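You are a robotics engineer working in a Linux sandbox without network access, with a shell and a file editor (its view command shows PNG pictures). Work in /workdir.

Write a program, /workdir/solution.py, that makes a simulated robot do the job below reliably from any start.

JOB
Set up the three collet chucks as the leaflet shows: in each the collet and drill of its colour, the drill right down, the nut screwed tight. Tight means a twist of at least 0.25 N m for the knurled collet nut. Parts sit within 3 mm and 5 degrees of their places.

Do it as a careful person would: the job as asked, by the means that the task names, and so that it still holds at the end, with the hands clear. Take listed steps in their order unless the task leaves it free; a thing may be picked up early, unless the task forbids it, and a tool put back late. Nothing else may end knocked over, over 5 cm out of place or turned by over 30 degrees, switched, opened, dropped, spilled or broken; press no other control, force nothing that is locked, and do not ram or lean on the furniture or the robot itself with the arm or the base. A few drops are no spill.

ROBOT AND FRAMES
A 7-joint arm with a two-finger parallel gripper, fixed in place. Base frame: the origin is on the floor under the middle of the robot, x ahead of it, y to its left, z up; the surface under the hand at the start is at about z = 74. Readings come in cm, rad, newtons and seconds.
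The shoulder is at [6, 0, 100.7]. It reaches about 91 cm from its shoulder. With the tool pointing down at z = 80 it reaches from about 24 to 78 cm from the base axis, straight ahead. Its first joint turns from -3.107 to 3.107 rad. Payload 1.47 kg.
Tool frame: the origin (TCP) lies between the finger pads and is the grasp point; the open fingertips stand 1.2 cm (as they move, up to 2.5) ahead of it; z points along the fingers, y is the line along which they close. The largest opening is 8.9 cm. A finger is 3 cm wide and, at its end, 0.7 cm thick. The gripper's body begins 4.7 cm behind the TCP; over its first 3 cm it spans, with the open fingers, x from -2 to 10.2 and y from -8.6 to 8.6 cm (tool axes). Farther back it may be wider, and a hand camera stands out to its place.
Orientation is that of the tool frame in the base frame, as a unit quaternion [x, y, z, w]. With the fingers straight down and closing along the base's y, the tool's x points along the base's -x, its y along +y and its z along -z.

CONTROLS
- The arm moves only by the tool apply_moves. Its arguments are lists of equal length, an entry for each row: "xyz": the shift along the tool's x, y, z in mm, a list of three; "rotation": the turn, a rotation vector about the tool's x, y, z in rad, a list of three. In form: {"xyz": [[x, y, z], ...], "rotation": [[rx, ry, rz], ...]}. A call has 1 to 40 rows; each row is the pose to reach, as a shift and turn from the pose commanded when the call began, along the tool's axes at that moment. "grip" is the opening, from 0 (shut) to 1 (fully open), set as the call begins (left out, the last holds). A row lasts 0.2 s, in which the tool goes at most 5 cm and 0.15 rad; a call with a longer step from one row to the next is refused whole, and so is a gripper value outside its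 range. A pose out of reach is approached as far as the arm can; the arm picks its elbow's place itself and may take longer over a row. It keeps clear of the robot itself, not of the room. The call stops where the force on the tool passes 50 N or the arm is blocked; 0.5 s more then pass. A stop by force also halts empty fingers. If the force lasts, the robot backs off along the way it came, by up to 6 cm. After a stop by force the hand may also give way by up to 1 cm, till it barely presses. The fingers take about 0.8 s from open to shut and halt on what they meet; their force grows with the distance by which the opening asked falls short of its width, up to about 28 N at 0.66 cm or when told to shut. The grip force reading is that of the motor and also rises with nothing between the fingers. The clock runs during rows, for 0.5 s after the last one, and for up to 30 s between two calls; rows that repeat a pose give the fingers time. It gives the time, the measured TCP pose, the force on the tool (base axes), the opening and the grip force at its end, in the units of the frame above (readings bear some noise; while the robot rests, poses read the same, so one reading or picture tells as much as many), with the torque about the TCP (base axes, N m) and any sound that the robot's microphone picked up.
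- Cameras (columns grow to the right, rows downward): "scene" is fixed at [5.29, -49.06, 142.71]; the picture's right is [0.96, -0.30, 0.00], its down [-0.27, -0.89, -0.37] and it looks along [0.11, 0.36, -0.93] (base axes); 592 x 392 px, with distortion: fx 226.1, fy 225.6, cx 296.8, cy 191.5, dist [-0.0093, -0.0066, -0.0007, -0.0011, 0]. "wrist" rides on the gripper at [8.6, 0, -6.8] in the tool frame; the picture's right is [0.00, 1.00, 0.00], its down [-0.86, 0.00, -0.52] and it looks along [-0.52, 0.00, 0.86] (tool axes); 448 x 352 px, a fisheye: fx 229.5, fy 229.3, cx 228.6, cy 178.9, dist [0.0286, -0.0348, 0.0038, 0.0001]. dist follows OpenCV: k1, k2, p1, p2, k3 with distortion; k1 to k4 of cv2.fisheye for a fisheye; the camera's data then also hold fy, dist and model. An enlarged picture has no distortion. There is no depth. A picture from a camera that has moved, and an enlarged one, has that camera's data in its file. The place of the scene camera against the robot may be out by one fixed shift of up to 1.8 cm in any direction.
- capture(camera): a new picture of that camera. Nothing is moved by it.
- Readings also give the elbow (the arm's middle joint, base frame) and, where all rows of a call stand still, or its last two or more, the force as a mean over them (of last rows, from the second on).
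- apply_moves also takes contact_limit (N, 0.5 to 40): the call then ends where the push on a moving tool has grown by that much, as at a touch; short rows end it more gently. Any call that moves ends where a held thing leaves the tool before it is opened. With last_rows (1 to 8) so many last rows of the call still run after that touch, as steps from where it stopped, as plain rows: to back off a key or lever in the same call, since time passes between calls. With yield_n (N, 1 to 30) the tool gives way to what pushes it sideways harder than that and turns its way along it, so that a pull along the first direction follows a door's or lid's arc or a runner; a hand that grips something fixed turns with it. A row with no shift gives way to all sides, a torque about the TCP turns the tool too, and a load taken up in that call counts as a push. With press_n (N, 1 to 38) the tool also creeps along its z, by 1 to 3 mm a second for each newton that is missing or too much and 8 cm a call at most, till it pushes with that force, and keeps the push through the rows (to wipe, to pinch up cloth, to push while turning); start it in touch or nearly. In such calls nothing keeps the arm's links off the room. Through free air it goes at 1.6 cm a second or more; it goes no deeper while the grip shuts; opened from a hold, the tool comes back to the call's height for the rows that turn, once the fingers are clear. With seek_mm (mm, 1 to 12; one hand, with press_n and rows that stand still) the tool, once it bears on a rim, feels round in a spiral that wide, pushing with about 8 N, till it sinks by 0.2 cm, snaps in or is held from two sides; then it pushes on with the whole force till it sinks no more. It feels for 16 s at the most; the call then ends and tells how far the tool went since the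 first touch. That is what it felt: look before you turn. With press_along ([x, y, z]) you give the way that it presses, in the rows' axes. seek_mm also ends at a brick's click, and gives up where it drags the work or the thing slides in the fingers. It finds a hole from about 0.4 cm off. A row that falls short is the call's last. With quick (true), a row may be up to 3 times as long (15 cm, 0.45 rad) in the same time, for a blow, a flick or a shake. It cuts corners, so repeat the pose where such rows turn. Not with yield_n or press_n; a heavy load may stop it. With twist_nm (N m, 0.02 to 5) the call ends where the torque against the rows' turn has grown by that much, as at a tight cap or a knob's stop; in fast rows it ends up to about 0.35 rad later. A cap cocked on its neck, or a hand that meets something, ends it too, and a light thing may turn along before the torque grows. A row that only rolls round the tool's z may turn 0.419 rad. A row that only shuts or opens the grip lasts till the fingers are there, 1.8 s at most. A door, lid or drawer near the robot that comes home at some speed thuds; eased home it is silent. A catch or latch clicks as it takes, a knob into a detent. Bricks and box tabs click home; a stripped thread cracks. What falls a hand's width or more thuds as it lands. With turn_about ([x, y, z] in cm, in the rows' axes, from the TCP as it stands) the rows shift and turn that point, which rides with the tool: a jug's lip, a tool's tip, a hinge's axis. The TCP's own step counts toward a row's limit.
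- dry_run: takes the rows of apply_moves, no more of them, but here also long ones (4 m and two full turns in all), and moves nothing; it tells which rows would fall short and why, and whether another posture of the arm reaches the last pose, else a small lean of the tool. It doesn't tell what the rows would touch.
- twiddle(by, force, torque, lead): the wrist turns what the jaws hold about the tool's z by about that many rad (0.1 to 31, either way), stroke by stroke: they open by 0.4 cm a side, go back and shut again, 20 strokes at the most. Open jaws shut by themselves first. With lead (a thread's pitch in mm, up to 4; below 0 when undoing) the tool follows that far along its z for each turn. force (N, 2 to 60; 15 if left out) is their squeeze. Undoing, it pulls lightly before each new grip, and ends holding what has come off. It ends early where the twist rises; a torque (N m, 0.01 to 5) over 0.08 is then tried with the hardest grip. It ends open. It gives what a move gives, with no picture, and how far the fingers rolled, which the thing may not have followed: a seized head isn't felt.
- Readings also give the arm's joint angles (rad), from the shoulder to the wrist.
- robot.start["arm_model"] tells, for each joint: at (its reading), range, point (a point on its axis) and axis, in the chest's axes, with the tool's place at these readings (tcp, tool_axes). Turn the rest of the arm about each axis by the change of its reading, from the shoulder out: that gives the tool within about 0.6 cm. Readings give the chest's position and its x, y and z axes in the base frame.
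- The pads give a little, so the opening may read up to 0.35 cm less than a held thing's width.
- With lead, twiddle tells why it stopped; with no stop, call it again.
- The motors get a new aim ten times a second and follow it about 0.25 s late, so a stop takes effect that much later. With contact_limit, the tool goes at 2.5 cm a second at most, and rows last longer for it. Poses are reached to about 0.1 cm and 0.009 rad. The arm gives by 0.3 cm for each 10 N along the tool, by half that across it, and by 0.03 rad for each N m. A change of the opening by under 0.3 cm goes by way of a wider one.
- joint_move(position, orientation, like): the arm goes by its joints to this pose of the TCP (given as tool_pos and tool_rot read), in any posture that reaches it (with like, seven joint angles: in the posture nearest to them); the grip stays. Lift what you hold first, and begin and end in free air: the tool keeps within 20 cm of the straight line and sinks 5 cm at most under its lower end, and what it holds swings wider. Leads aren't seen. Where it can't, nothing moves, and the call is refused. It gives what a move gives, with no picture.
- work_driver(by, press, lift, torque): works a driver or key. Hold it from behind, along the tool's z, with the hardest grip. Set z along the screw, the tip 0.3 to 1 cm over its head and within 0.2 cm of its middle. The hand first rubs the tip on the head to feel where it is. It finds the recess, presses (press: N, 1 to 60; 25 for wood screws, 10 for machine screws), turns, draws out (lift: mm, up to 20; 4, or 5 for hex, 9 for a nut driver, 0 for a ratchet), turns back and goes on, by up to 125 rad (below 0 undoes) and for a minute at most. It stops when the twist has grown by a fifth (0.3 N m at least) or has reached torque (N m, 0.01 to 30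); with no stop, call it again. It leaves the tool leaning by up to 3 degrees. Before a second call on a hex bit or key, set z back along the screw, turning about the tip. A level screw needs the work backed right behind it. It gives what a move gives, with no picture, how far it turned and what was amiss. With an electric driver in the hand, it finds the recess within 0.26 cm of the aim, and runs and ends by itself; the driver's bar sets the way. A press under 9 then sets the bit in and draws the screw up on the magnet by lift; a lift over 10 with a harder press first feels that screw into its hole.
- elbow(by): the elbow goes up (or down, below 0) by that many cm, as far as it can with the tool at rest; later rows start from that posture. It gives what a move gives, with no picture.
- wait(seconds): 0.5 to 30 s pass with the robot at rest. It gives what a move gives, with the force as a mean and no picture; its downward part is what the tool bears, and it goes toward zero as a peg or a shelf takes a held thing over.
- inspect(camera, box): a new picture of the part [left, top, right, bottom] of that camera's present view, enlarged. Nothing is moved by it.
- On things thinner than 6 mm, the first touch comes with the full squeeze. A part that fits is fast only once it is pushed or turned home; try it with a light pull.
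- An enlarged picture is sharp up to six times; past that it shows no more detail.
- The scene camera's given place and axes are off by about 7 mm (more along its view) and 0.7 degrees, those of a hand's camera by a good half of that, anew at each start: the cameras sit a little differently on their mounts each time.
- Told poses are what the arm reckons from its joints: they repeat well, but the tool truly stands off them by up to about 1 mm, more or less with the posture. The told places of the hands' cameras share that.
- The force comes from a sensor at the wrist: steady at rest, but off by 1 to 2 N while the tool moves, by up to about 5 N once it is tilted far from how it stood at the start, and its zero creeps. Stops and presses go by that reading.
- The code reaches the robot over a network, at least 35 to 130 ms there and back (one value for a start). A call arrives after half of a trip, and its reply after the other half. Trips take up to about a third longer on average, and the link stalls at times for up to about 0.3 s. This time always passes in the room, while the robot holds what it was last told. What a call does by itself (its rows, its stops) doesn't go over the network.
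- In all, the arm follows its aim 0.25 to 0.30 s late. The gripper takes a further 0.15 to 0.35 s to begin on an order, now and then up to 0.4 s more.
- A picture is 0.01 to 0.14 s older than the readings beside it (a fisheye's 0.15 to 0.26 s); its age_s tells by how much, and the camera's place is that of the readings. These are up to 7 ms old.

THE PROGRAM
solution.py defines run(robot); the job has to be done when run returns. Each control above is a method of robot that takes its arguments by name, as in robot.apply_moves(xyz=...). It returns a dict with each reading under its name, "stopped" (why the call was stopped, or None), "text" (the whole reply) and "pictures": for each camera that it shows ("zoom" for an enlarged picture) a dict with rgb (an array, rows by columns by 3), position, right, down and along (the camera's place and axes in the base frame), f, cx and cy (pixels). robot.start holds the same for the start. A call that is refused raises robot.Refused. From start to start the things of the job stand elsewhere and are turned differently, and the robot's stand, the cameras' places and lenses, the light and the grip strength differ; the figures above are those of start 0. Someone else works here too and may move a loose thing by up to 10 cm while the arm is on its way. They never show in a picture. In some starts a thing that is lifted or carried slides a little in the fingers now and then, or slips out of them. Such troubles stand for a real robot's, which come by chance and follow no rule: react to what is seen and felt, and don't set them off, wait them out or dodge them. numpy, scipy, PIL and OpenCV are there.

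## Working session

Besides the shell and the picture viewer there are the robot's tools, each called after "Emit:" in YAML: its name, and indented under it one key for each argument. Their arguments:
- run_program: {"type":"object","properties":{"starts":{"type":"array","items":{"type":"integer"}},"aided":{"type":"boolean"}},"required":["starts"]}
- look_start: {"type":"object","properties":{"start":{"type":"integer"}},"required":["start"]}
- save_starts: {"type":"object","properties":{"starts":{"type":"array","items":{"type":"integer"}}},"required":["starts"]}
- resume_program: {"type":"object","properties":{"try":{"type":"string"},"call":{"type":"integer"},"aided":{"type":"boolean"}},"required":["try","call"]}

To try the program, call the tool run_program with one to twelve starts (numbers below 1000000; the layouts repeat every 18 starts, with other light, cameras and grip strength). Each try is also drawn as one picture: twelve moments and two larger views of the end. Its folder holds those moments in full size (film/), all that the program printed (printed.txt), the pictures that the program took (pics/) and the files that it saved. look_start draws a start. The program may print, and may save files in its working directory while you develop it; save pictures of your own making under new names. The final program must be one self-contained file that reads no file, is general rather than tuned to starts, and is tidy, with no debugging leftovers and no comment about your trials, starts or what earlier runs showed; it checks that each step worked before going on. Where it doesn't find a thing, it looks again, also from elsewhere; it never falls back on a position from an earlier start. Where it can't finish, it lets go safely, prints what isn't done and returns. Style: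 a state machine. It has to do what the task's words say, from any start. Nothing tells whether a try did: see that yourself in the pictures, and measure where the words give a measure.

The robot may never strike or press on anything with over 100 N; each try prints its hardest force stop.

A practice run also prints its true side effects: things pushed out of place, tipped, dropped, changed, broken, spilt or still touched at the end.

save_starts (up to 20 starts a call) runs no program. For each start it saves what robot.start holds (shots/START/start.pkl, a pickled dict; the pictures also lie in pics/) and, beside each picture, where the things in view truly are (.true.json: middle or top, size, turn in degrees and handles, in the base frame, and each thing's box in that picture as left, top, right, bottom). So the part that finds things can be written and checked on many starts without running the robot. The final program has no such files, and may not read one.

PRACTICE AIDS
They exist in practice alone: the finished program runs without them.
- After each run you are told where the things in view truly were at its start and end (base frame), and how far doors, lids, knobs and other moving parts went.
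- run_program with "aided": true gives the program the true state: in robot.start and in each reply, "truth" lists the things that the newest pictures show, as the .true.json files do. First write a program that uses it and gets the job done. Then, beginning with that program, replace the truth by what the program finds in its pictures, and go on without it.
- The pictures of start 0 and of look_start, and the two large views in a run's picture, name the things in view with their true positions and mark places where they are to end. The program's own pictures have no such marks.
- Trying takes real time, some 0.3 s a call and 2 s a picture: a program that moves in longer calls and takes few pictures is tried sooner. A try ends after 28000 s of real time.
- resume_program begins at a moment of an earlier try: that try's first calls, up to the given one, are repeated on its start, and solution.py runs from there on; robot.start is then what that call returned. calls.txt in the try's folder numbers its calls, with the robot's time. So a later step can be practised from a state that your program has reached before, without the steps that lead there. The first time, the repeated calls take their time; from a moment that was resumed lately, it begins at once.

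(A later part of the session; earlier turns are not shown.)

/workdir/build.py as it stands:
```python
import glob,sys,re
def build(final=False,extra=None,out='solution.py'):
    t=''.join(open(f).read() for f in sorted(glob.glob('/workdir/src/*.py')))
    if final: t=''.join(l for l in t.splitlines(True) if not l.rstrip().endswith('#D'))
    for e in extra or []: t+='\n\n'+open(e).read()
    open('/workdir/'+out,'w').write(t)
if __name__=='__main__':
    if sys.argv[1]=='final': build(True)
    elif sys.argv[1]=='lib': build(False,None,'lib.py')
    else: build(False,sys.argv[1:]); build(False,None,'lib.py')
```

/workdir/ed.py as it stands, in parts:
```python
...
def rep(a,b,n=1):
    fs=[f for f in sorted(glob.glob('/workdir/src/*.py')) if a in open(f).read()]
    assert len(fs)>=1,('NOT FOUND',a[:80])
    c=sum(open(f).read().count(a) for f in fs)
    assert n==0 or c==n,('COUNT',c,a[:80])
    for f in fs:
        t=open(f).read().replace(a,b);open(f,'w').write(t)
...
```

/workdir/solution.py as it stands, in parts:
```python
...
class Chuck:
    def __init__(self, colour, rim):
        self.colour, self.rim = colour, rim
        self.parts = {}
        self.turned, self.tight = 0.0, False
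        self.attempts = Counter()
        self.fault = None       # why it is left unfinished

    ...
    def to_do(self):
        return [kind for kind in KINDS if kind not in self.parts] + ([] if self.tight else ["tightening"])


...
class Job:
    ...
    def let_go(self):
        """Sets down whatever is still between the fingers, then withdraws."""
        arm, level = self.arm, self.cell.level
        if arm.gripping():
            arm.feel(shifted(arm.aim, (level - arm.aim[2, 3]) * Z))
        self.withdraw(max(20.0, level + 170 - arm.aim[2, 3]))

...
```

```bash
cd /workdir && sed -n 1101,1520p final.py
```

```text
                    (unit(np.vstack([level[::2] + rise * Z for rise in (-3, -1, -0.35, 0, 0.35, 1, 3)])),
                     point[2] + np.array([-6, 0, 6]), [3, 3, 3, 0.13, 0.13, 0.13])]
        if part.kind != "drill":
            families.append(([-Z], [floor + shape.height - shape.anchor], [2, 2, 0, 0, 0, 0]))
        starts, spreads = [], []
        for axes, heights, spread in families:
            steps = np.linspace(-1, 1, 5 if len(axes) == 1 else 3) * (1 + shape.radius / (3 if len(axes) == 1 else 5))
            places = sheet(point[0] + steps, point[1] + steps, heights)
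            placings = np.hstack([np.repeat(places, len(axes), 0), np.tile(axes, (len(places), 1))])
            if abs(heights[0] - point[2]) < 30:
                best = placings[np.argsort(-shape.score(views, placings, 2.5))[:1 if len(axes) == 1 else 3]]
                if len(axes) > 1:
                    best = np.vstack([best, best[:1] * END_FOR_END])
                starts += list(best)
                spreads += [spread] * len(best)
        frames, _ = shape.fit(views, np.array(starts), np.array(spreads), rounds=7)
        frames, scores = shape.fit(views, shape.placing(frames), 0.6 * np.array(spreads))
        leaning = np.array(spreads)[:, 2] > 0
        best = (scores - 0.12 * np.abs(scores) * leaning).argmax()
        frame = right_way_round(shape, views, frames[best]) if part.kind == "drill" else frames[best]
        return frame, self.quality(part, views, frame)

    def quality(self, part, views, frame):
        """How well the views show the part at that pose. A nut on a chuck also shows by hiding the collet's band."""
        quality, chuck = part.shape.quality(views, frame, self.hidden_height(part, frame)), self.chuck_at(origin(frame))
        if part.kind == "nut" and chuck and "collet" in chuck.parts and frame[2, 3] < chuck.rim[2] + 4:
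            collet = chuck.parts["collet"]
            quality += 0.2 - 0.5 * ramp(collet.shape.shares(views, collet.frame)[1], 0.1, 0.4)
        return quality

    def possible(self, part, frame):
        """Whether the part can be there without lying deep inside something."""
        spheres = part.shape.spheres()
        solids = [self.bench, *self.leaflet_solids(), *self.plate_solids()[:3]]
        solids += [other.solid() for other in self.parts if other.frame is not None and other.kind == part.kind]
        return clearance(solids, carry(frame, spheres[:, :3]), spheres[:, 3]) > -9

    def hidden_height(self, part, frame):
        """Up to which of its own heights the part is inside the stand or a chuck."""
        foot, chuck = origin(frame), self.chuck_at(origin(frame))
        if frame[2, 2] > 0.95 and part.kind != "nut":
            if chuck:
                return chuck.rim[2] - foot[2] + (COLLET_HEIGHT - SEAT_DEPTH) * (part.kind == "drill")
            if any(stand.distance(foot) < 0 for stand in self.stand_solids()):
                return self.level + STAND_HEIGHT - foot[2]
        return -np.inf

    def showing(self, part):
        """Points along the stretch of the part that is in the open."""
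        low = max(self.hidden_height(part, part.frame), 0)
        return carry(part.frame, times(np.linspace(low + 4, part.shape.height, 3), Z))

    def follow_part(self, part, views, spread=(1.5, 1.5, 0.3)):
        """Refines the pose of a part that is expected where it was. Gives the pose and its quality."""
        sway = 0.015 if part.kind == "drill" or abs(part.frame[2, 2]) < 0.999 else 0
        above = self.hidden_height(part, part.frame)
        frames, _ = part.shape.fit(views, part.shape.placing(part.frame), [*spread, sway, sway, sway / 4], above, 1.0)
        return frames[0], self.quality(part, views, frames[0])

    def blobs(self, views, paint, radius, known, count, highest):
        """Places, likeliest first, at which the views agree on paint that the known solids don't explain."""
        heights = self.level + np.arange(3, highest, 3.0)
        length, width, depth = self.bench.half
        top = block(self.bench.frame @ standing([0, -18, depth]), length - 8, width - 26, -1, 0)
        images, points = [], []
        for view in views:
            size = radius * view.scale(view.on_level(view.size / 2, self.level))
            bare = ndimage.minimum_filter((view.cover([top]) > 0.9) & (view.cover(known, 2.0) < 0.2), 7)
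            images.append(blur(view.paint(paint) * bare[..., None], 0.4 * size + 0.5))
            amount = images[-1][..., 0]
            peaks = np.argwhere((amount == ndimage.maximum_filter(amount, int(2 * size + 3))) & (amount > 0.05))
            peaks = peaks[np.unique(peaks // int(2 * size + 3), axis=0, return_index=True)[1]]
            points.append(view.on_level(peaks[:, None, ::-1], heights).reshape(-1, 3))
        points = np.vstack(points)
        votes = sum(np.sqrt(np.abs(sample(image, view.project(points)))) for view, image in zip(views, images))
        scores = votes[:, 0] / (votes[:, 1] + 1) * (1 - (points[:, 2] - self.level) / 600)
        places = []
        while len(places) < count and scores.max(initial=0) > 0.15:
            places.append(points[scores.argmax()])
            scores[norm((points - places[-1]) * [1, 1, 0.3]) < 20 + radius] = 0
        return places

    def unexplained(self, views):
        """Places on the bench, within reach, at which there is something that isn't known."""
        spots = self.blobs(views, "clutter", 12.0, self.things(), 20, 35)
        return [spot for spot in spots if norm(spot - self.shoulder) < 950]

    def identify(self, views, spot):
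        """Gives a pose to each missing part that all the views show near the spot. Returns the doubtful ones."""
        doubtful = []
        labels = block(shifted(self.plate, -40 * axis(self.plate, 1)), 112, 2, 11, 38)
        eyes = np.array([origin(view.pose) for view in views])
        at_stand = norm(spot - origin(self.stand)) < 90
        for part in sorted(self.missing(), key=lambda part: (part.kind == "drill") != at_stand):
            known = [labels, *self.leaflet_solids(), *self.part_solids()] if part.colour else self.things()
            seats = [chuck.seat(part.kind) + part.shape.anchor * Z for chuck in self.chucks
                     if chuck.wants(part) and chuck is self.chuck_at(spot)]
            frame, quality = None, self.GOOD_FIT
            for point in seats + self.blobs(views, part.colour or "dark", part.shape.radius, known, 3, 200):
                if (quality < 0.8 and norm((point - spot)[:2]) < 85 and all(view.shows(point) for view in views)
                        and self.in_sight(eyes, point + part.shape.radius * Z).any()):
                    fit = self.fit_part(part, views, point)
                    if fit[1] > quality and self.possible(part, fit[0]):
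                        frame, quality = fit
            part.frame = frame
            if frame is not None and quality < self.SURE_FIT[part.kind]:
                doubtful.append(part)
        return doubtful


# ---------------------------------------------------------------- planning

YAW_LIMIT = 2.85
TIGHT_GAP = 2.0             # the least room round the hand where it grips
TRAVEL_GAP = 8.0            # and on its way
NUT_OPENING = 54.0          # with which the fingers go back round a nut
APPROACH = 50.0             # from which the hand comes straight down on a part
LIFT = 55.0                 # over the bench, at which a part is carried
NO_LOAD = np.empty((0, 4))


def spins(frame, angles=RING):
    """The frame of a part in each of its turns about its own axis; in the first, y is level."""
    direction = axis(frame)
    axes = turn(bearing(direction) * Z) @ turn(np.arccos(np.clip(direction[2], -1, 1)) * Y)
    return pose(axes @ turn(times(angles, Z)), origin(frame))


def grips_on(shape, tilts, heights, depths, offsets):
    """Hand poses in a part's frame that take it between the pads, and the length along which the pads touch it.

    The point at that height on the part's axis lies depth ahead of the TCP and offset toward the camera."""
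    tilt, height, depth, offset = grid(tilts, heights, depths, offsets)
    axes = hand_axes(0 * tilt, tilt)
    grips = pose(axes, times(height, Z) - times(depth, axes[..., 2]) - times(offset, axes[..., 0]))
    side = carry(np.linalg.inv(grips), times(np.arange(*shape.sides), Z))
    behind = fingertip(2 * shape.radius) - side[..., 2]
    return grips, ((np.abs(side[..., 0]) < PAD_HALF_WIDTH) & (behind > 1.5) & (behind < PAD_LENGTH)).sum(1)


def held(shape, grip):
    """The spheres of a gripped part, in tool axes."""
    spheres = shape.spheres()
    return np.c_[local(grip, spheres[:, :3]), spheres[:, 3]]


def headroom(part, target, chuck):
    """How far over its target the part is clear of the chuck."""
    depth = 0 if chuck is None else chuck.mouth()[2] - target[2, 3]
    return depth + (24 if part.kind == "drill" else 13)


class Transfer:
    """One way of taking a part to a target pose, which is in the chuck or, without one, on the bench."""

    def __init__(self, part, chuck, target, grip, pick, place, opening):
        self.part, self.chuck, self.target = part, chuck, target
        self.grip, self.pick, self.place, self.opening = grip, pick, place, opening
        self.route = None

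    def hover(self):
        return shifted(self.place, Z * headroom(self.part, self.target, self.chuck))

    def burden(self):
        """The opening, the part and its spheres, as the planner takes them for a full hand."""
        return 2 * self.part.shape.radius, self.part, held(self.part.shape, self.grip)


class Planner:
    """Chooses poses and paths that the arm can reach without touching anything."""

    def __init__(self, arm, eyes, cell):
        self.arm, self.chain, self.eyes, self.cell = arm, arm.chain, eyes, cell
        self.shunned = []       # hand poses that have been tried in vain

    def room(self, hands, opening, without=None, load=NO_LOAD):
        """The gap between the hand, with its load, and the nearest solid."""
        spheres = hand_spheres(opening)
        spheres = np.vstack([np.c_[spheres[:, :3], spheres[:, 3] + spheres[:, 4]], load])
        solids = self.cell.solids(without)
        return np.concatenate([[], *(clearance(solids, carry(hands[i:i + 1000], spheres[:, :3]), spheres[:, 3], 15.0)
                                     for i in range(0, len(hands), 1000))])

    def strain(self, hands):
        """The price of holding each pose; infinite where it is out of reach."""
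        slack, yaw = self.chain.slack(hands), np.abs(to_coords(hands)[..., 5])
        tilt = np.arccos(np.clip(-hands[..., 2, 2], -1, 1))
        bend = self.chain.bend(hands) - self.chain.straight
        price = tilt + 2 * ramp(slack, 35, 0) + ramp(yaw, 2.2, 3.2) + 4 * ramp(bend, 0.6, 0.2)
        return np.where((slack > 4) & (yaw < YAW_LIMIT) & (tilt < 1.65), price, np.inf)

    def rehearse(self, joints, corners):
        """The posture after following the corners.

        None if the arm falls short, comes near something, or straightens its wrist, which might then flip over."""
        straightest = min(0.2, joints[5] - 0.05) if joints[5] > 0 else -np.pi
        joints, limbs = joints[None], []
        for goal in path_through(corners, 45.0, 0.2):
            joints, miss, points = self.chain.reach(joints, goal[None])
            if miss[0] > 3 or joints[0, 5] < straightest:
                return None
            limbs.append(np.vstack([np.linspace(points[0, 3], points[0, 5], 8), points[0, 6:]]))
        return joints[0] if clearance(self.cell.solids(), np.array(limbs), 68.0).min() > 0 else None

    def route(self, joints, start, goal, opening, without=None, load=NO_LOAD):
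        """The corners of a free way from start to goal and the posture at its end, or None."""
        top, front = max(start[2, 3], goal[2, 3]), -axis(self.cell.plate, 1)

        def raised(hand, rise):
            return [shifted(hand, Z * (top + rise - hand[2, 3]))] if top + rise > hand[2, 3] + 1 else []

        between = self.home(to_coords(np.array([start, goal]))[:, 5].mean())
        sidestep, inward = front @ origin(goal - start), -heading(bearing(origin(start)))
        ways = [[]]
        if len(load):
            aside = [shifted(start, sidestep * front)] if sidestep > 20 else []
            plumb = from_coords(to_coords(np.array([start, *aside, goal]))[-2:].mean(0) * [1, 1, 1, 0, 0, 1])
            ways += [aside, aside + [plumb]]
        ways += [raised(start, rise) + raised(goal, rise) for rise in (0, 40, 90, 160)]
        ways += [raised(start, rise) + [between] + raised(goal, rise) for rise in (0, 90)]
        ways += [[shifted(start, back), between] + raised(goal, 0) for back in (-50 * axis(start), 50 * (inward + Z))]
        needed = min(TRAVEL_GAP, max(self.room(np.array([start, goal]), opening, without, load).min() - 1, -6))
        for way in ways:
            corners = [start, *way, goal]
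            if self.room(path_through(corners, 10.0, 0.08), opening, without, load).min() > needed:
                posture = self.rehearse(joints, corners)
                if posture is not None:
                    return corners[1:], posture
        return None

    def home(self, yaw, along=0.0, height=330.0):
        return from_coords(np.r_[self.cell.spot(along, -130, height), 0, 0, yaw])

    def effort(self, start, goals):
        change = to_coords(goals) - to_coords(start)
        return norm(change[..., :3]) / 500 + norm(change[..., 3:]) / 3

    def viewpoints(self, points, earlier=(), without=None, ideal=0.75):
        """Hand poses, best first, that see the points at a slant and from another side than the earlier views."""
        middle = points.mean(0)
        side, slant, distance, yaw, tilt = grid(RING, [0.3, 0.5, 0.75], [290, 370],
                                                [-0.7, 0, 0.7], [-0.5, -0.25, 0, 0.25])
        eyes = middle + times(distance * np.sin(slant), heading(side)) + times(distance * np.cos(slant), Z)
        axes = hand_axes(side + yaw, tilt)
        hands = np.concatenate([[self.arm.aim], pose(axes, eyes - axes @ origin(self.eyes.on_hand))])
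        cameras = self.eyes.camera(hands)
        offsets = origin(cameras) - middle
        slant = np.arccos(unit(offsets)[:, 2])
        pixels = self.eyes.lens.lens(carry(np.linalg.inv(cameras), points))
        aside = (np.abs(pixels / self.eyes.lens.size - [0.5, 0.37]) / [0.3, 0.2]).max((1, 2))
        good = (aside < 1) & (norm(offsets) < 430) & (hands[:, 2, 3] > self.cell.level + 165)
        for view in earlier:
            good &= unit(offsets) @ unit(origin(view.pose) - middle) < np.cos(0.6)
        hidden = np.mean([~self.cell.in_sight(origin(cameras), point, without) for point in points], 0)
        price = self.strain(hands) + self.effort(self.arm.aim, hands) + 10 * hidden
        price += norm(offsets) / 300 + aside / 2 + 3 * np.abs(slant - ideal)
        hands = hands[np.argsort(np.where(good, price, np.inf))[:min((good & np.isfinite(price)).sum(), 60)]]
        return hands[self.room(hands, FULL_OPENING) > 14]

    def prices(self, part, hands, opening, rise=0.0):
        """The price of gripping or letting go of the part with each hand pose, come to from rise mm above.

        It is infinite where that can't be done."""
        price = np.maximum(self.strain(hands), self.strain(shifted(hands, rise * Z)))
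        for tried in self.shunned:
            price += 3 * ((norm(origin(hands - tried)) < 25) & (angle_between(hands, tried) < 0.35))
        for width in (opening, 2 * part.shape.radius):
            able = np.isfinite(price)
            gap = self.room(hands[able], width, part)
            price[able] += np.where(gap > TIGHT_GAP, 3 / np.maximum(gap, TIGHT_GAP), np.inf)
        return price

    def grips(self, part, opening, thorough, least_touch):
        """Grips that touch the part over the given length or more and leave it room, with their prices."""
        shape = part.shape
        tilts = np.arange(-12, 12) * np.pi / 12 if thorough else np.arange(-4, 5) * np.pi / 12
        low, high = shape.sides
        heights = [high - below for below in (-4, 0, 4.3, 9, 15, 23, 33, 45, 60, 80) if high - below > low + 5]
        bites, offsets = [4, 9, 15] if thorough else [5, 9, 15], [-8, 0, 8] if thorough or shape is NUT else [0]
        if least_touch < 5:
            bites, offsets = bites + [2.5], offsets + [-14, 14]
        grips, touch = grips_on(shape, tilts, heights, fingertip(2 * shape.radius) - np.array(bites), offsets)
        spheres = hand_spheres(opening)
        gap = clearance([drum(np.eye(4), shape.radius, 0, shape.height)], carry(grips, spheres[:, :3]), spheres[:, 3])
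        good = (gap > 2.5) & (touch >= least_touch)
        return grips[good], 2 * ramp(touch[good], 24 if part.kind == "drill" else 19, 9)

    def transfer(self, part, targets, chuck=None):
        """The best way to take the part to the first of the target poses that it can be taken to, or None."""
        firm = 16 if part.kind == "drill" else 7
        for thorough, spare, least_touch in ((False, 14, firm), (True, 14, firm), (True, 7, firm if chuck else 2)):
            opening = 2 * part.shape.radius + spare
            grips, price = self.grips(part, opening, thorough, least_touch)
            picks = spins(part.frame) @ grips[:, None]
            price = self.prices(part, picks, opening, LIFT) + price[:, None]
            able = np.isfinite(price).any(1)
            grips, picks, price = grips[able], picks[able], price[able] + 0.3 * self.effort(self.arm.aim, picks)[able]
            for target in targets if able.any() else ():
                places = spins(target) @ grips[:, None]
                swing = np.abs(to_coords(picks)[:, :, None, 5] - to_coords(places)[:, None, :, 5])
                ending = self.prices(part, places, opening, headroom(part, target, chuck))
                total = price[:, :, None] + ending[:, None] + 0.3 * swing
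                for _ in range(25):
                    g, i, j = np.unravel_index(total.argmin(), total.shape)
                    if not np.isfinite(total[g, i, j]):
                        break
                    plan = Transfer(part, chuck, target, grips[g], picks[g, i], places[g, j], opening)
                    if self.complete(plan):
                        return plan
                    alike = axis(grips) @ axis(grips[g]) > 0.99
                    total[alike, i] += 0.7
                    total[alike, :, j] += 0.7
                    total[alike, i, j] = np.inf
        return None

    def complete(self, plan):
        """Rehearses the whole transfer and gives it its route. False if some stretch can't be gone."""
        above = shifted(plan.pick, APPROACH * Z)
        arrival = self.route(self.arm.joints, self.arm.aim, above, plan.opening)
        joints = arrival and self.rehearse(arrival[1], [above, plan.pick])
        plan.route = None if joints is None else self.delivery(plan, joints, plan.pick)
        return plan.route is not None

    def delivery(self, plan, joints, start):
        """The corners by which the gripped part is lifted and brought over its target, or None.

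        Where there is room, it stays low over the bench, goes round the plate and rises in front of its chuck."""
        cell, load = self.cell, plan.burden()[2]
        lifts = shifted(start, times(np.arange(LIFT, 200, 15), Z))
        lift = lifts[np.argmax(clearance(cell.things(plan.part), carry(lifts, load[:, :3]), load[:, 3]) > 12)]
        joints, front = self.rehearse(joints, [start, lift]), -axis(cell.plate, 1)
        along, back, _ = local(cell.plate, origin(start))
        choices = [[]]
        if plan.chuck and (back < -50 or norm(origin(plan.place - start)[:2]) > 130):
            low = shifted(plan.place, Z * (cell.level + LIFT - plan.target[2, 3]))
            feet = shifted(low, times(np.arange(110, 210, 15), front))
            feet = feet[(self.room(feet, *plan.burden()) > TRAVEL_GAP + 3) & np.isfinite(self.strain(feet))]
            gate = shifted(plan.hover(), 79 * front)
            choices = [[*feet[:1], gate], [gate], []]
            if back > 0 and abs(along) < 190:
                beside = shifted(lift, (np.copysign(195, along) - along) * axis(cell.plate, 0))
                choices = [[beside, *feet[:1], gate], []]
        for stops in choices if joints is not None else ():
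            corners = self.onward(plan, joints, lift, stops)
            if corners:
                return [lift, *corners]
        return None

    def onward(self, plan, joints, start, stops=()):
        """The corners that take the full hand by the stops to where it can put the part down, or None."""
        corners = [start]
        for goal in (*stops, plan.hover()):
            way = self.route(joints, corners[-1], goal, *plan.burden())
            if way is None:
                return None
            corners, joints = corners + way[0], way[1]
        return None if self.rehearse(joints, [plan.hover(), plan.place]) is None else corners[1:]

    def holds_good(self, plan):
        """Whether the hand, now over the target, can still go down and come up again."""
        ends = np.array([plan.hover(), plan.place])
        return (self.room(ends, plan.opening, plan.part).min() > -0.5 and self.chain.slack(ends).min() > 1
                and self.rehearse(self.arm.joints, [self.arm.aim, *ends, ends[0]]) is not None)

    def redirect(self, plan, targets, chuck=None):
        """A way to take the part, as it sits in the hand, to one of the targets; or None."""
        for target in targets:
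            places = spins(target) @ plan.grip
            price = self.prices(plan.part, places, plan.opening, headroom(plan.part, target, chuck))
            for place in places[np.argsort(price + self.effort(self.arm.aim, places))[:np.isfinite(price).sum()]]:
                new = Transfer(plan.part, chuck, target, plan.grip, plan.pick, place, plan.opening)
                new.route = self.onward(new, self.arm.joints, self.arm.aim)
                if new.route:
                    return new
        return None

    def parking(self, part, frame):
        """Poses on a free spot of the bench, easiest to take first, for a part that now has the given pose."""
        shape = part.shape
        spots = carry(self.cell.plate, sheet(np.arange(-240, 241, 40), [-220, -180, -140], [0]))
        free = clearance(self.cell.things(part), spots[:, None] + 20 * Z, 0.0, 110.0)
        outward = spots - self.chain.shoulder
        best = np.argmax(free - 0.2 * np.abs(norm(outward[:, :2]) - 520) - 0.05 * norm(spots - origin(frame)))
        poses = [standing(spots[best] + shape.radius * Z - way * shape.height / 2, way)
                 for way in heading(bearing(outward[best]) + np.array([1, -1, 0]) * np.pi / 2)]
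        if part.kind != "drill":
            poses = [standing(spots[best]), *poses, standing(spots[best] + shape.height * Z, -Z)]
        return [new for new in poses if axis(new) @ axis(frame) < 0.95 or norm(origin(new - frame)) > 45]

    def stroke(self, chuck):
        """Hand poses, a step apart, that turn the chuck's nut clockwise as far as there is room; or None."""
        tilts = [-0.55, -0.44, -0.33, 0, 0.33, 0.44, 0.55, 0.7]
        grips, touch = grips_on(NUT, tilts, [16, 20], [12, 15], [-9, -5, 0, 5, 9])
        hands = spins(standing(chuck.rim - NUT_END * Z), -np.arange(0, 4 * np.pi, STROKE_STEP)) @ grips[touch > 9, None]
        price = self.prices(chuck.parts["nut"], hands[:, :63], NUT_OPENING) + ramp(touch[touch > 9], 18, 8)[:, None]
        windows = np.lib.stride_tricks.sliding_window_view(np.tile(price, 2), 25, 1)[:, :63]
        price = np.maximum.accumulate(windows, 2) + 30 / (np.arange(25) + 0.01)
        for _ in range(40):
            g, first, steps = np.unravel_index(price.argmin(), price.shape)
            if price[g, first, steps] > 20:
                break
            poses = hands[g, first:first + steps + 1]
            above = shifted(poses[0], chuck.mouth() - chuck.rim)
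            arrival = self.route(self.arm.joints, self.arm.aim, above, NUT_OPENING)
            if arrival and self.rehearse(arrival[1], [above, *poses, *poses[::-1]]) is not None:
                return poses
            price[:, max(first - 2, 0):first + 3, max(steps - 3, 0):] += 0.5
            price[g] += 0.5
        return None


# ---------------------------------------------------------------- the job

class State(Enum):
    FIND_PLATE = auto()     # the plate with the chucks, roughly
    MAP = auto()            # the bench, the leaflet and the drill stand
    CALIBRATE = auto()      # the chucks' exact places and the hand camera's mount
    READ_LABELS = auto()    # the chucks' colours
    SURVEY = auto()         # the loose parts; entered again whenever one goes missing
    CHOOSE = auto()         # the next step, and a plan for it
```

```bash
cd /workdir && sed -n 1521,1951p final.py
```

```text
    GRASP = auto()
    CARRY = auto()
    PLACE = auto()          # in a chuck, or on the bench in order to take a better grip
    CHECK = auto()
    TIGHTEN = auto()
    FINISH = auto()
    DONE = auto()


class Job:
    """The state machine. Each state is the method of the same name, and returns the next state."""

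    SNUG_TWIST, LEAST_TWIST, AIMED_TWIST = 0.12, 0.33, 0.45     # N m
    SHORT_STEPS = 15        # in which a snug nut has to come tight
    ATTEMPTS = {"collet": 25, "drill": 25, "nut": 25, "tightening": 4, "search": 3, "planning": 4}
    CARRY_PACE = 40.0

    def __init__(self, robot):
        self.robot, self.arm = robot, Arm(robot)
        self.eyes = Eyes(robot, self.arm)
        self.cell = self.planner = self.plan = self.chuck = None
        self.map_views, self.placings, self.search_slant = [], 0, 0.4

    def run(self, state=State.FIND_PLATE):
        try:
            while state is not State.DONE:
                state = getattr(self, state.name.lower())()
        except (GiveUp, self.robot.Refused) as reason:
            print(f"Stopped: {reason}")
            if self.arm.shut:
                self.let_go()
        self.report()

    def report(self):
        chucks = self.cell.chucks if self.cell else []
        for chuck in chucks:
            if chuck.to_do():
                print(f"Not done at the {chuck.colour} chuck: {', '.join(chuck.to_do())}. {chuck.fault or ''}")
        if not chucks:
            print("Not done: none of the three chucks is set up.")
        elif all(chuck.tight for chuck in chucks):
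            print("All three chucks are set up and tight.")

    # ---- getting about

    def travel(self, goal, opening=FULL_OPENING):
        """Takes the empty hand to the goal by a free way. False if there is none or it didn't arrive."""
        arm = self.arm
        if self.planner.effort(arm.aim, goal) < 1e-6:
            return abs(arm.opening - opening) < 3 or arm.grip(opening)
        way = self.planner.route(arm.joints, arm.aim, goal, opening)
        return way is not None and arm.move(*way[0], opening=opening) and norm(origin(arm.hand) - origin(goal)) < 4

    def look_at(self, points, earlier=(), without=None, **options):
        """Brings the camera to where it sees the points. False if it can't be."""
        self.untwist()
        return any(self.travel(hand) for hand in self.planner.viewpoints(points, earlier, without, **options)[:12])

    def go_home(self):
        """Goes up in front of the plate and brings the elbow back over the arm."""
        arm = self.arm
        home = self.planner.home(np.clip(to_coords(arm.aim)[5], -2.6, 2.6))
        if self.travel(home) and np.abs(arm.chain.upright(home) - arm.joints).max() > 0.3:
            arm.unwind(home)

    def untwist(self):
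        """The told poses are truest in postures like those of the calibration."""
        if abs(self.arm.joints[2]) > 0.8 or abs(self.arm.joints[4]) > 1.6:
            self.go_home()

    # ---- getting to know the bench

    def find_plate(self):
        arm, eyes = self.arm, self.eyes
        under = arm.chain.shoulder * [1, 1, 0] + BENCH_HEIGHT * Z
        for swing in (0.5, -1.0, 1.5, None):
            plate, fit = find_fixture(PLATE_MARKS, [eyes.overview(), eyes.wide()], under, 900)
            if fit > 0.5:
                self.cell = Cell(plate, arm.chain.shoulder)
                self.planner = Planner(arm, eyes, self.cell)
                home = self.planner.home(-np.copysign(2.6, arm.joints[6]), height=360)
                if not arm.unwind(home):
                    arm.move(home)
                return State.MAP
            if swing:
                arm.move(swung(arm.aim, swing, origin(arm.aim)))
        raise GiveUp("the plate with the chucks isn't to be seen")

    def map(self):
        arm, eyes, cell = self.arm, self.eyes, self.cell
        side = np.sign(to_coords(arm.aim)[5])
        self.map_views = [eyes.wide()]
        eyes.tone = self.map_views[0].tone
        for along, yaw in ((-140, 2.6), (140, 2.0), (60, 1.2), (-60, 0.4), (0, -1.2)):
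            arm.move(self.planner.home(side * yaw, along))
            self.map_views.append(eyes.wide())
            if len(self.map_views) > 2:
                plate, fit = find_fixture(PLATE_MARKS, self.map_views, origin(cell.plate), 100)
                cell.set_plate(plate)
                if fit > 0.5 and cell.map_furniture(self.map_views):
                    return State.CALIBRATE
        raise GiveUp("the bench, the leaflet and the drill stand can't all be made out")

    def calibrate(self):
        """Sights the chucks from many sides, which gives both their places and how the camera sits."""
        eyes, cell = self.eyes, self.cell
        side, sightings, reach = np.sign(to_coords(self.arm.aim)[5]), [], 15
        for yaw, tilt, slant, distance in ((2.7, 0, 0.4, 220), (1.6, 0.5, 0.15, 200), (1.57, 0, 0.5, 170),
                                           (1.0, -0.4, 0.1, 200), (0, 0, 0.3, 280), (0, 0.5, 0.3, 170),
                                           (-1.0, -0.4, 0.1, 200), (-1.57, 0, 0.5, 170), (-1.6, 0.5, 0.15, 200),
                                           (-2.7, 0, 0.3, 300)):
            rims = rims_of(cell.plate)
            axes = hand_axes(bearing(rims[1]) + side * yaw, tilt)
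            sights = times(distance + np.arange(0, 121, 30), np.cos(slant) * Z - np.sin(slant) * X)
            hands = pose(axes, rims[1] - (origin(eyes.on_hand) + sights) @ axes.T)
            hands = hands[np.isfinite(self.planner.strain(hands)) & (self.planner.room(hands, FULL_OPENING) > 14)
                          & (hands[:, 2, 3] > cell.level + 165)]
            if len(hands) and self.travel(hands[0]):
                view = eyes.close_up(rims, 30 + reach)
                sightings += [(view, *sight) for sight in sight_rims(view, cell.plate, reach)]
                if len(sightings) >= 6:
                    eyes.mount, cell.plate, miss = calibrate(sightings, cell.plate)
                    reach = 9
        if len(sightings) < 10 or miss > 1.0:
            raise GiveUp("the chucks can't be located well enough")
        for view in self.map_views:
            view.remount(eyes.mount)
        cell.map_furniture(self.map_views)
        return State.READ_LABELS

    def read_labels(self):
        views = []
        while not self.cell.read_labels(views or self.map_views):
            if len(views) == 3 or not self.look_at(self.cell.labels()[:, 0], views):
                raise GiveUp("the chucks' labels can't be read")
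            views.append(self.eyes.wide())
        return State.SURVEY

    # ---- finding the parts

    def confirm(self, part, earlier=(), **options):
        """Looks whether the part is where it is thought to be; if not, it counts as missing."""
        views = list(earlier)
        for _ in range(2):
            if self.look_at(self.cell.showing(part), views, part):
                views.append(self.eyes.close_up(self.cell.showing(part), part.shape.radius + 15))
                frame, quality = self.cell.follow_part(part, views[-1:], **options)
                if quality > Cell.GOOD_FIT:
                    part.frame = frame
                    return True
        part.frame = None
        return False

    def examine(self, spot, extent=np.zeros((1, 3))):
        """Looks closely, from two sides, for missing parts round the spot."""
        views = []
        for _ in range(2):
            if self.look_at(spot + extent, views):
                views.append(self.eyes.close_up(spot + extent, 70 if len(extent) == 1 else 50))
        for part in self.cell.identify(views, spot) if views else ():
            self.confirm(part, views)
        self.cell.take_stock()

    def search_stand(self):
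        cell = self.cell
        if self.plan and self.look_at(origin(cell.stand)[None], ideal=0.3):
            cell.find_stand([self.eyes.wide()], origin(cell.stand), 140)
        self.examine(origin(cell.stand) + 65 * Z, times([-55, 0, 55], axis(cell.stand, 0)))

    def search_spots(self, spots):
        for spot in spots:
            if self.cell.missing():
                self.examine(spot)

    def search_bench(self, places):
        """Takes wide pictures of places, given along and behind the plate, and examines what they show."""
        cell, views, tried = self.cell, [], []
        for along, back in places:
            if self.look_at(cell.spot(along, back, 0)[None], views[-1:], ideal=self.search_slant):
                views.append(self.eyes.wide())
        while views and cell.missing() and len(tried) < 10:
            spots = [spot for spot in cell.unexplained(views) if all(norm(spot - old) > 45 for old in tried)]
            if not spots:
                break
            tried.append(spots[0])
            self.examine(spots[0])

    def survey(self):
        """Checks on the known loose parts, then seeks the missing ones, in the likeliest places first."""
        cell = self.cell
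        for part in cell.loose():
            if part.frame is not None:
                self.confirm(part)
        chucks = sorted(cell.chucks, key=lambda chuck: chuck is not self.chuck)
        searches = [lambda: self.search_bench([(200, -50), (0, -80), (-280, -30), (-200, 80)]),
                    lambda: self.search_spots([chuck.rim + 10 * Z for chuck in chucks]),
                    lambda: self.search_bench([(-420, -200), (0, -260), (380, -160), (300, 130), (0, 100)]),
                    lambda: self.search_spots(carry(cell.plate, sheet([-125, 0, 125], [-55, 55], [15])))]
        searches.insert(0 if any(part.kind == "drill" for part in cell.missing()) else 3, self.search_stand)
        for search in searches:
            if cell.missing():
                search()
        self.search_slant = self.search_slant + 0.2 if cell.missing() and self.search_slant < 0.7 else 0.4
        return State.CHOOSE

    # ---- putting the parts in

    def choose(self):
        """Picks the next step in the leaflet's order and plans it."""
        cell = self.cell
        steps = [(step, chuck) for step in ("tightening", *KINDS) for chuck in cell.chucks
                 if chuck.to_do()[:1] == [step] and not chuck.fault]
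        if not steps:
            return State.FINISH
        step, chuck = steps[0]
        self.chuck = chuck
        parts = [part for part in cell.loose() if part.kind == step and part.colour in (None, chuck.colour)
                 and part.frame is not None]
        self.untwist()
        if step == "tightening":
            return State.TIGHTEN if self.may_try(step) else State.CHOOSE
        if not parts:
            return State.SURVEY if self.may_try("search") else State.CHOOSE
        if not self.may_try(step):
            return State.CHOOSE
        for part in sorted(parts, key=lambda part: norm(part.middle() - chuck.rim) - 300 * part.frame[2, 2]):
            plan = (self.planner.transfer(part, [standing(chuck.seat(step))], chuck)
                    or self.planner.transfer(part, self.planner.parking(part, part.frame)))
            if plan:
                self.plan = plan
                return State.GRASP
        self.go_home()
        if not self.may_try("planning"):
            return State.CHOOSE
        for part in parts:
            part.frame = None
        return State.SURVEY

    def may_try(self, step):
        """Counts an attempt. After too many, the chuck is left as it is."""
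        self.chuck.attempts[step] += 1
        if self.chuck.attempts[step] > self.ATTEMPTS[step]:
            self.chuck.fault = {"search": "The part can't be found.",
                                "planning": "The hand can't get at the part."}.get(step, "Every attempt failed.")
        return not self.chuck.fault

    def holding(self, part):
        return self.arm.shut and abs(self.arm.opening - 2 * part.shape.radius + 0.8) < 3.0

    def withdraw(self, rise):
        """Opens the fingers and rises clear."""
        arm = self.arm
        if arm.shut:
            arm.grip(max(self.plan.opening, arm.opening + 7))
        arm.move(shifted(arm.aim, rise * Z))

    def let_go(self):
        """Sets down whatever is still between the fingers, then withdraws."""
        arm, level = self.arm, self.cell.level
        if arm.gripping():
            arm.feel(shifted(arm.aim, (level - arm.aim[2, 3]) * Z))
        self.withdraw(max(20.0, level + 170 - arm.aim[2, 3]))

    def lost(self):
        """The part has left the hand, or isn't where the fingers sought it."""
        self.plan.part.frame = None
        self.let_go()
        return State.SURVEY

    def grasp(self):
        """Comes over the part, sees that it is still there, goes down round it and grips."""
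        arm, plan, part = self.arm, self.plan, self.plan.part
        if not self.travel(shifted(plan.pick, APPROACH * Z), plan.opening):
            self.go_home()
            return State.CHOOSE
        view = self.eyes.close_up(self.cell.showing(part), part.shape.radius + 20)
        frame, quality = self.cell.follow_part(part, [view])
        pick = plan.pick
        if quality > Cell.GOOD_FIT - 0.1:
            pick = shifted(pick, (part.shape.placing(frame) - part.shape.placing(part.frame))[:3] * [1, 1, 0])
        elif not part.vouched:
            part.vouched = self.confirm(part)
            return State.CHOOSE if part.vouched else State.SURVEY
        part.vouched = False
        arm.feel(shifted(pick, 35 * Z), pick)
        if arm.hand[2, 3] < pick[2, 3] + 3:
            arm.grip(0)
        if not self.holding(part):
            self.planner.shunned.append(pick)
            return self.lost()
        chuck = self.cell.chuck_at(origin(part.frame))
        if chuck and not arm.feel(shifted(arm.aim, 12 * Z), force=12.0) and self.holding(part):
            return self.held_fast(chuck, pick)
        part.frame, self.placings = None, 0
        return State.CARRY

    def held_fast(self, chuck, pick):
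        """A part that doesn't come up on a light pull is in its seat after all."""
        self.arm.move(pick, bound=True)
        self.withdraw(APPROACH)
        self.plan.part.frame = standing(chuck.seat(self.plan.part.kind))
        self.cell.take_stock()
        return State.CHOOSE

    def carry(self):
        if self.arm.move(*self.plan.route, pace=self.CARRY_PACE) and self.holding(self.plan.part):
            return State.PLACE
        return self.lost()

    def aim_part(self):
        """Sees how the part sits in the fingers and moves the plan's end to suit."""
        plan, shape = self.plan, self.plan.part.shape
        expected = np.linalg.inv(plan.grip)
        view = self.eyes.close_up(carry(self.arm.hand @ expected, times([0, shape.height], Z)), shape.radius + 14)
        view.ride()
        frame = sight_in_hand(shape, view, expected)
        seat = plan.place @ expected
        plan.grip = np.linalg.inv(pose(turn(np.cross(axis(expected), axis(frame))) @ expected[:3, :3], origin(frame)))
        plan.place = seat @ plan.grip

    def place(self):
        """Lowers the part till it bears, feels for the hole if it bears too soon, and lets go."""
        arm, plan, planner = self.arm, self.plan, self.planner
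        self.aim_part()
        self.placings += 1
        if not self.holding(plan.part) or self.placings > 6:
            return self.lost()
        if not planner.holds_good(plan) or plan.chuck and self.placings > 4:
            other = self.placings <= 4 and planner.redirect(plan, [plan.target], plan.chuck)
            other = other or planner.redirect(plan, planner.parking(plan.part, arm.hand @ np.linalg.inv(plan.grip)))
            if other:
                self.plan = other
                return State.CARRY
        arm.feel(shifted(plan.hover(), -5 * Z), shifted(plan.place, -3 * Z))
        if plan.chuck and arm.hand[2, 3] > plan.place[2, 3] + 2 and self.holding(plan.part):
            arm.follow([arm.aim] * 2, press_n=10, seek_mm=5, press_along=(-arm.aim[2, :3]).tolist())
        rise = plan.hover()[2, 3] - arm.aim[2, 3]
        if arm.hand[2, 3] > plan.place[2, 3] + 12 and self.holding(plan.part):
            arm.move(shifted(arm.aim, max(rise, 10) * Z), pace=self.CARRY_PACE)
            return State.PLACE
        self.withdraw(max(rise, 45))
        return State.CHECK

    def check(self):
        """Sees that the part is where it was put, and right down."""
        plan = self.plan
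        plan.part.frame = plan.target
        if not self.confirm(plan.part, spread=(0.5, 0.5, 2.0) if plan.chuck else (3.0, 3.0, 0.3)):
            return State.SURVEY
        self.cell.take_stock()
        return State.CHOOSE

    # ---- screwing the nuts tight

    def twist(self):
        """The torque in N m that the hand feels about the chuck's axis."""
        return self.arm.torque[2] + np.cross(origin(self.arm.hand) - self.chuck.rim, self.arm.force)[2] / 1000

    def turning_on(self, twists):
        return len(twists) < self.SHORT_STEPS and max(twists, default=0) < self.AIMED_TWIST

    def turn_nut(self, stroke, twists):
        """One stroke: in one go while the nut runs free, and step by step once it is snug.

        Each such step adds its reading to twists. False if the fingers don't find the nut."""
        arm, chuck = self.arm, self.chuck
        rows, zero, step = chuck.on_thread(stroke), self.twist(), 0
        arm.grip(0)
        found = self.holding(chuck.parts["nut"])
        if found and not twists:
            if not arm.follow(rows[1:], bound=True, twist_nm=0.2) or self.twist() - zero > self.SNUG_TWIST:
                twists.append(0.0)
            step = angle_between(rows, arm.hand).argmin()
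        while found and twists and self.turning_on(twists) and step + 1 < len(rows):
            step += 1
            arm.follow([rows[step]], bound=True)
            twists.append(self.twist() - zero)
        chuck.turned += step * STROKE_STEP
        if chuck.run_down():
            free = len(twists) > 4 and max(twists[-3:]) < self.SNUG_TWIST
        else:
            free = max(twists, default=0) < self.LEAST_TWIST
        if free:
            twists.clear()
        elif not chuck.run_down():
            self.planner.shunned.append(rows[step])
        arm.grip(NUT_OPENING)
        arm.follow(shifted(stroke[step::-1], (rows[step, 2, 3] - stroke[step, 2, 3]) * Z), bound=step < 3)
        return found

    def back_off(self, stroke):
        """Undoes a nut that has bound before it was down, so that it can find its thread anew."""
        arm, chuck = self.arm, self.chuck
        while chuck.turned > -0.5:
            chuck.turned -= (len(stroke) - 1) * STROKE_STEP
            arm.follow(chuck.on_thread(stroke))
            arm.grip(0)
            arm.follow(chuck.on_thread(stroke)[::-1], bound=True)
            arm.grip(NUT_OPENING)
        chuck.turned = 0.0

    def tighten(self):
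        """Screws the nut down. It is tight if it has run the length of its thread and then bears enough twist."""
        arm, chuck, twists = self.arm, self.chuck, []
        stroke, clear = self.planner.stroke(chuck), chuck.mouth() - chuck.rim
        if stroke is None or not self.travel(shifted(stroke[0], clear), NUT_OPENING):
            self.go_home()
            return State.CHOOSE
        if not arm.feel(chuck.on_thread(stroke)[0]):
            self.planner.shunned.append(stroke[0])
            arm.move(shifted(stroke[0], clear))
            return State.CHOOSE
        caught = True
        while caught and self.turning_on(twists):
            caught = self.turn_nut(stroke, twists) and chuck.turned < 1.8 * NUT_TRAVEL
        if caught and not chuck.run_down():
            self.back_off(stroke)
        chuck.tight = caught and chuck.run_down() and max(twists) > self.LEAST_TWIST
        arm.move(shifted(stroke[0], clear))
        if not caught:
            chuck.parts.pop("nut").chuck, chuck.turned = None, 0.0
            return State.SURVEY
        return State.CHOOSE

    def finish(self):
        self.go_home()
        return State.DONE


def run(robot):
    Job(robot).run()
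```

```bash
cd /workdir && cp -r src src_v3 && cat ed.py && tail -3 src/20_view.py | cat -A | cut -c1-80 && grep -n "def run" -A 22 src/60_job.py | head -60; grep -n "def lost" -A 8 src/60_job.py; tail -25 src/60_job.py
```

```text
import glob
def rep(a,b,n=1):
    fs=[f for f in sorted(glob.glob('/workdir/src/*.py')) if a in open(f).read()]
    assert len(fs)>=1,('NOT FOUND',a[:80])
    c=sum(open(f).read().count(a) for f in fs)
    assert n==0 or c==n,('COUNT',c,a[:80])
    for f in fs:
        t=open(f).read().replace(a,b);open(f,'w').write(t)
def span(a,b,new):
    """replace from the start of a up to (not including) b"""
    fs=[f for f in sorted(glob.glob('/workdir/src/*.py')) if a in open(f).read()]
    assert len(fs)==1,('FILES',fs,a[:80])
    t=open(fs[0]).read();assert t.count(a)==1,('COUNT',a[:80]);i=t.index(a);j=len(t) if b is None else t.index(b,i+1)
    open(fs[0],'w').write(t[:i]+new+t[j:])
            share = PAINTS[name](*np.moveaxis(self.tones() - self.tone, 2, 0))$
            self.cache[name] = np.dstack([share * self.open_pixels(), self.open_
        return self.cache[name] * (self.cover(hidden, 2.0) < 0.2)[..., None] if 
35:    def run(self, state=State.FIND_PLATE):
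36-        try:
37-            while state is not State.DONE:
38-                dbg(state.name, self.plan.part if self.plan and state.value > 6 else "")  #D
39-                state = getattr(self, state.name.lower())()
40-        except (GiveUp, self.robot.Refused) as reason:
41-            print(f"Stopped: {reason}")
42-            if self.arm.shut:
43-                self.let_go()
44-        self.report()
45-
46-    def report(self):
47-        chucks = self.cell.chucks if self.cell else []
48-        for chuck in chucks:
49-            if chuck.to_do():
50-                print(f"Not done at the {chuck.colour} chuck: {', '.join(chuck.to_do())}. {chuck.fault or ''}")
51-        if not chucks:
52-            print("Not done: none of the three chucks is set up.")
53-        elif all(chuck.tight for chuck in chucks):
54-            print("All three chucks are set up and tight.")
55-
56-    # ---- getting about
57-
--
455:def run(robot):
456-    Job(robot).run()
280:    def lost(self):
281-        """The part has left the hand, or isn't where the fingers sought it."""
282-        dbg("  LOST", round(self.arm.opening, 1), local(self.cell.plate, origin(self.arm.hand)).round())  #D
283-        self.plan.part.frame = None
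284-        self.let_go()
285-        return State.SURVEY
286-
287-    def grasp(self):
288-        """Comes over the part, sees that it is still there, goes down round it and grips."""
            self.go_home()
            return State.CHOOSE
        if not arm.feel(chuck.on_thread(stroke)[0]):
            self.planner.shunned.append(stroke[0])
            arm.move(shifted(stroke[0], clear))
            return State.CHOOSE
        caught = True
        while caught and self.turning_on(twists):
            caught = self.turn_nut(stroke, twists) and chuck.turned < 1.8 * NUT_TRAVEL
        if caught and not chuck.run_down():
            self.back_off(stroke)
        chuck.tight = caught and chuck.run_down() and max(twists) > self.LEAST_TWIST
        arm.move(shifted(stroke[0], clear))
        if not caught:
            chuck.parts.pop("nut").chuck, chuck.turned = None, 0.0
            return State.SURVEY
        return State.CHOOSE

    def finish(self):
        self.go_home()
        return State.DONE


def run(robot):
    Job(robot).run()
```

```bash
cd /workdir && python3 - <<'E'
from ed import *
rep('''        except (GiveUp, self.robot.Refused) as reason:
            print(f"Stopped: {reason}")
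            if self.arm.shut:
                self.let_go()
''','''        except Exception as reason:     # whatever the cause, the hand is left empty and clear
            print(f"Stopped: {reason}")
            if self.plan:
                self.let_go()
''')
rep('''print(f"Not done at the {chuck.colour} chuck: {', '.join(chuck.to_do())}. {chuck.fault or ''}")''',
    '''print(f"Not done at the {chuck.colour} chuck: {', '.join(chuck.to_do())}. {chuck.fault}".rstrip())''')
rep('''self.fault = None       # why it is left unfinished''','''self.fault = ""         # why it is left unfinished''')
rep('''        self.plan.part.frame = None
        self.let_go()
''','''        print(f"The {self.plan.part} isn't in the fingers; looking for it again.")
        self.plan.part.frame = None
        self.let_go()
''')
open('src/20_view.py','a').write('\n\n')
E
python3 build.py final && python3 -m pyflakes solution.py 2>&1 | head; python3 -m pycodestyle --max-line-length=120 solution.py 2>&1 | head; awk 'length>120' solution.py | wc -l; grep -n "open(\|pickle\|dbg\|truth\|import " solution.py; grep -n -B3 "^# ------" solution.py | head -60; grep -n "fault" solution.py; python3 -c "import solution"; md5sum solution.py
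```

```text
python3.13: No module named pyflakes
python3.13: No module named pycodestyle
0
6:from collections import Counter
7:from enum import Enum, auto
9:import cv2
10:import numpy as np
11:from scipy import ndimage
12:from scipy.optimize import least_squares
13:from scipy.spatial.transform import Rotation
21-    """The job can't be taken any further."""
22-
23-
24:# ---------------------------------------------------------------- geometry
--
142-    return from_coords(np.concatenate(rows))
143-
144-
145:# ---------------------------------------------------------------- the arm
--
214-        return self.reach(np.array([seed]), hand[None], 25, [1, 1, 0, 1, 1, 1, 1])[0][0]
215-
216-
217:# ---------------------------------------------------------------- the hand's shape
--
267-    return np.vstack([np.c_[g, np.full(len(g), room)] for g, room in groups])
268-
269-
270:# ---------------------------------------------------------------- pictures
--
439-        return self.cache[name] * (self.cover(hidden, 2.0) < 0.2)[..., None] if hidden else self.cache[name]
440-
441-
442:# ---------------------------------------------------------------- driving the robot
--
550-        return View(picture, self.arm.hand, self.arm.opening, self.mount, self.tone)
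551-
552-
553:# ---------------------------------------------------------------- the parts and how they look
--
732-STAND_FLOOR = 6.0           # of the stand's holes over the bench
733-
734-
735:# ---------------------------------------------------------------- the bench and what stands on it
--
1210-        return doubtful
1211-
1212-
1213:# ---------------------------------------------------------------- planning
--
1511-        return None
1512-
1513-
1514:# ---------------------------------------------------------------- the job
680:    rng = np.random.default_rng(0)
955:        self.fault = ""         # why it is left unfinished
1560:                print(f"Not done at the {chuck.colour} chuck: {', '.join(chuck.to_do())}. {chuck.fault}".rstrip())
1734:                 if chuck.to_do()[:1] == [step] and not chuck.fault]
1765:            self.chuck.fault = {"search": "The part can't be found.",
1767:        return not self.chuck.fault
1883:        return len(twists) < self.SHORT_STEPS and max(twists, default=0) < self.AIMED_TWIST
1905:            free = max(twists, default=0) < self.LEAST_TWIST
34dd05c316e69a10a9c0bf8349ec3f70  solution.py
```

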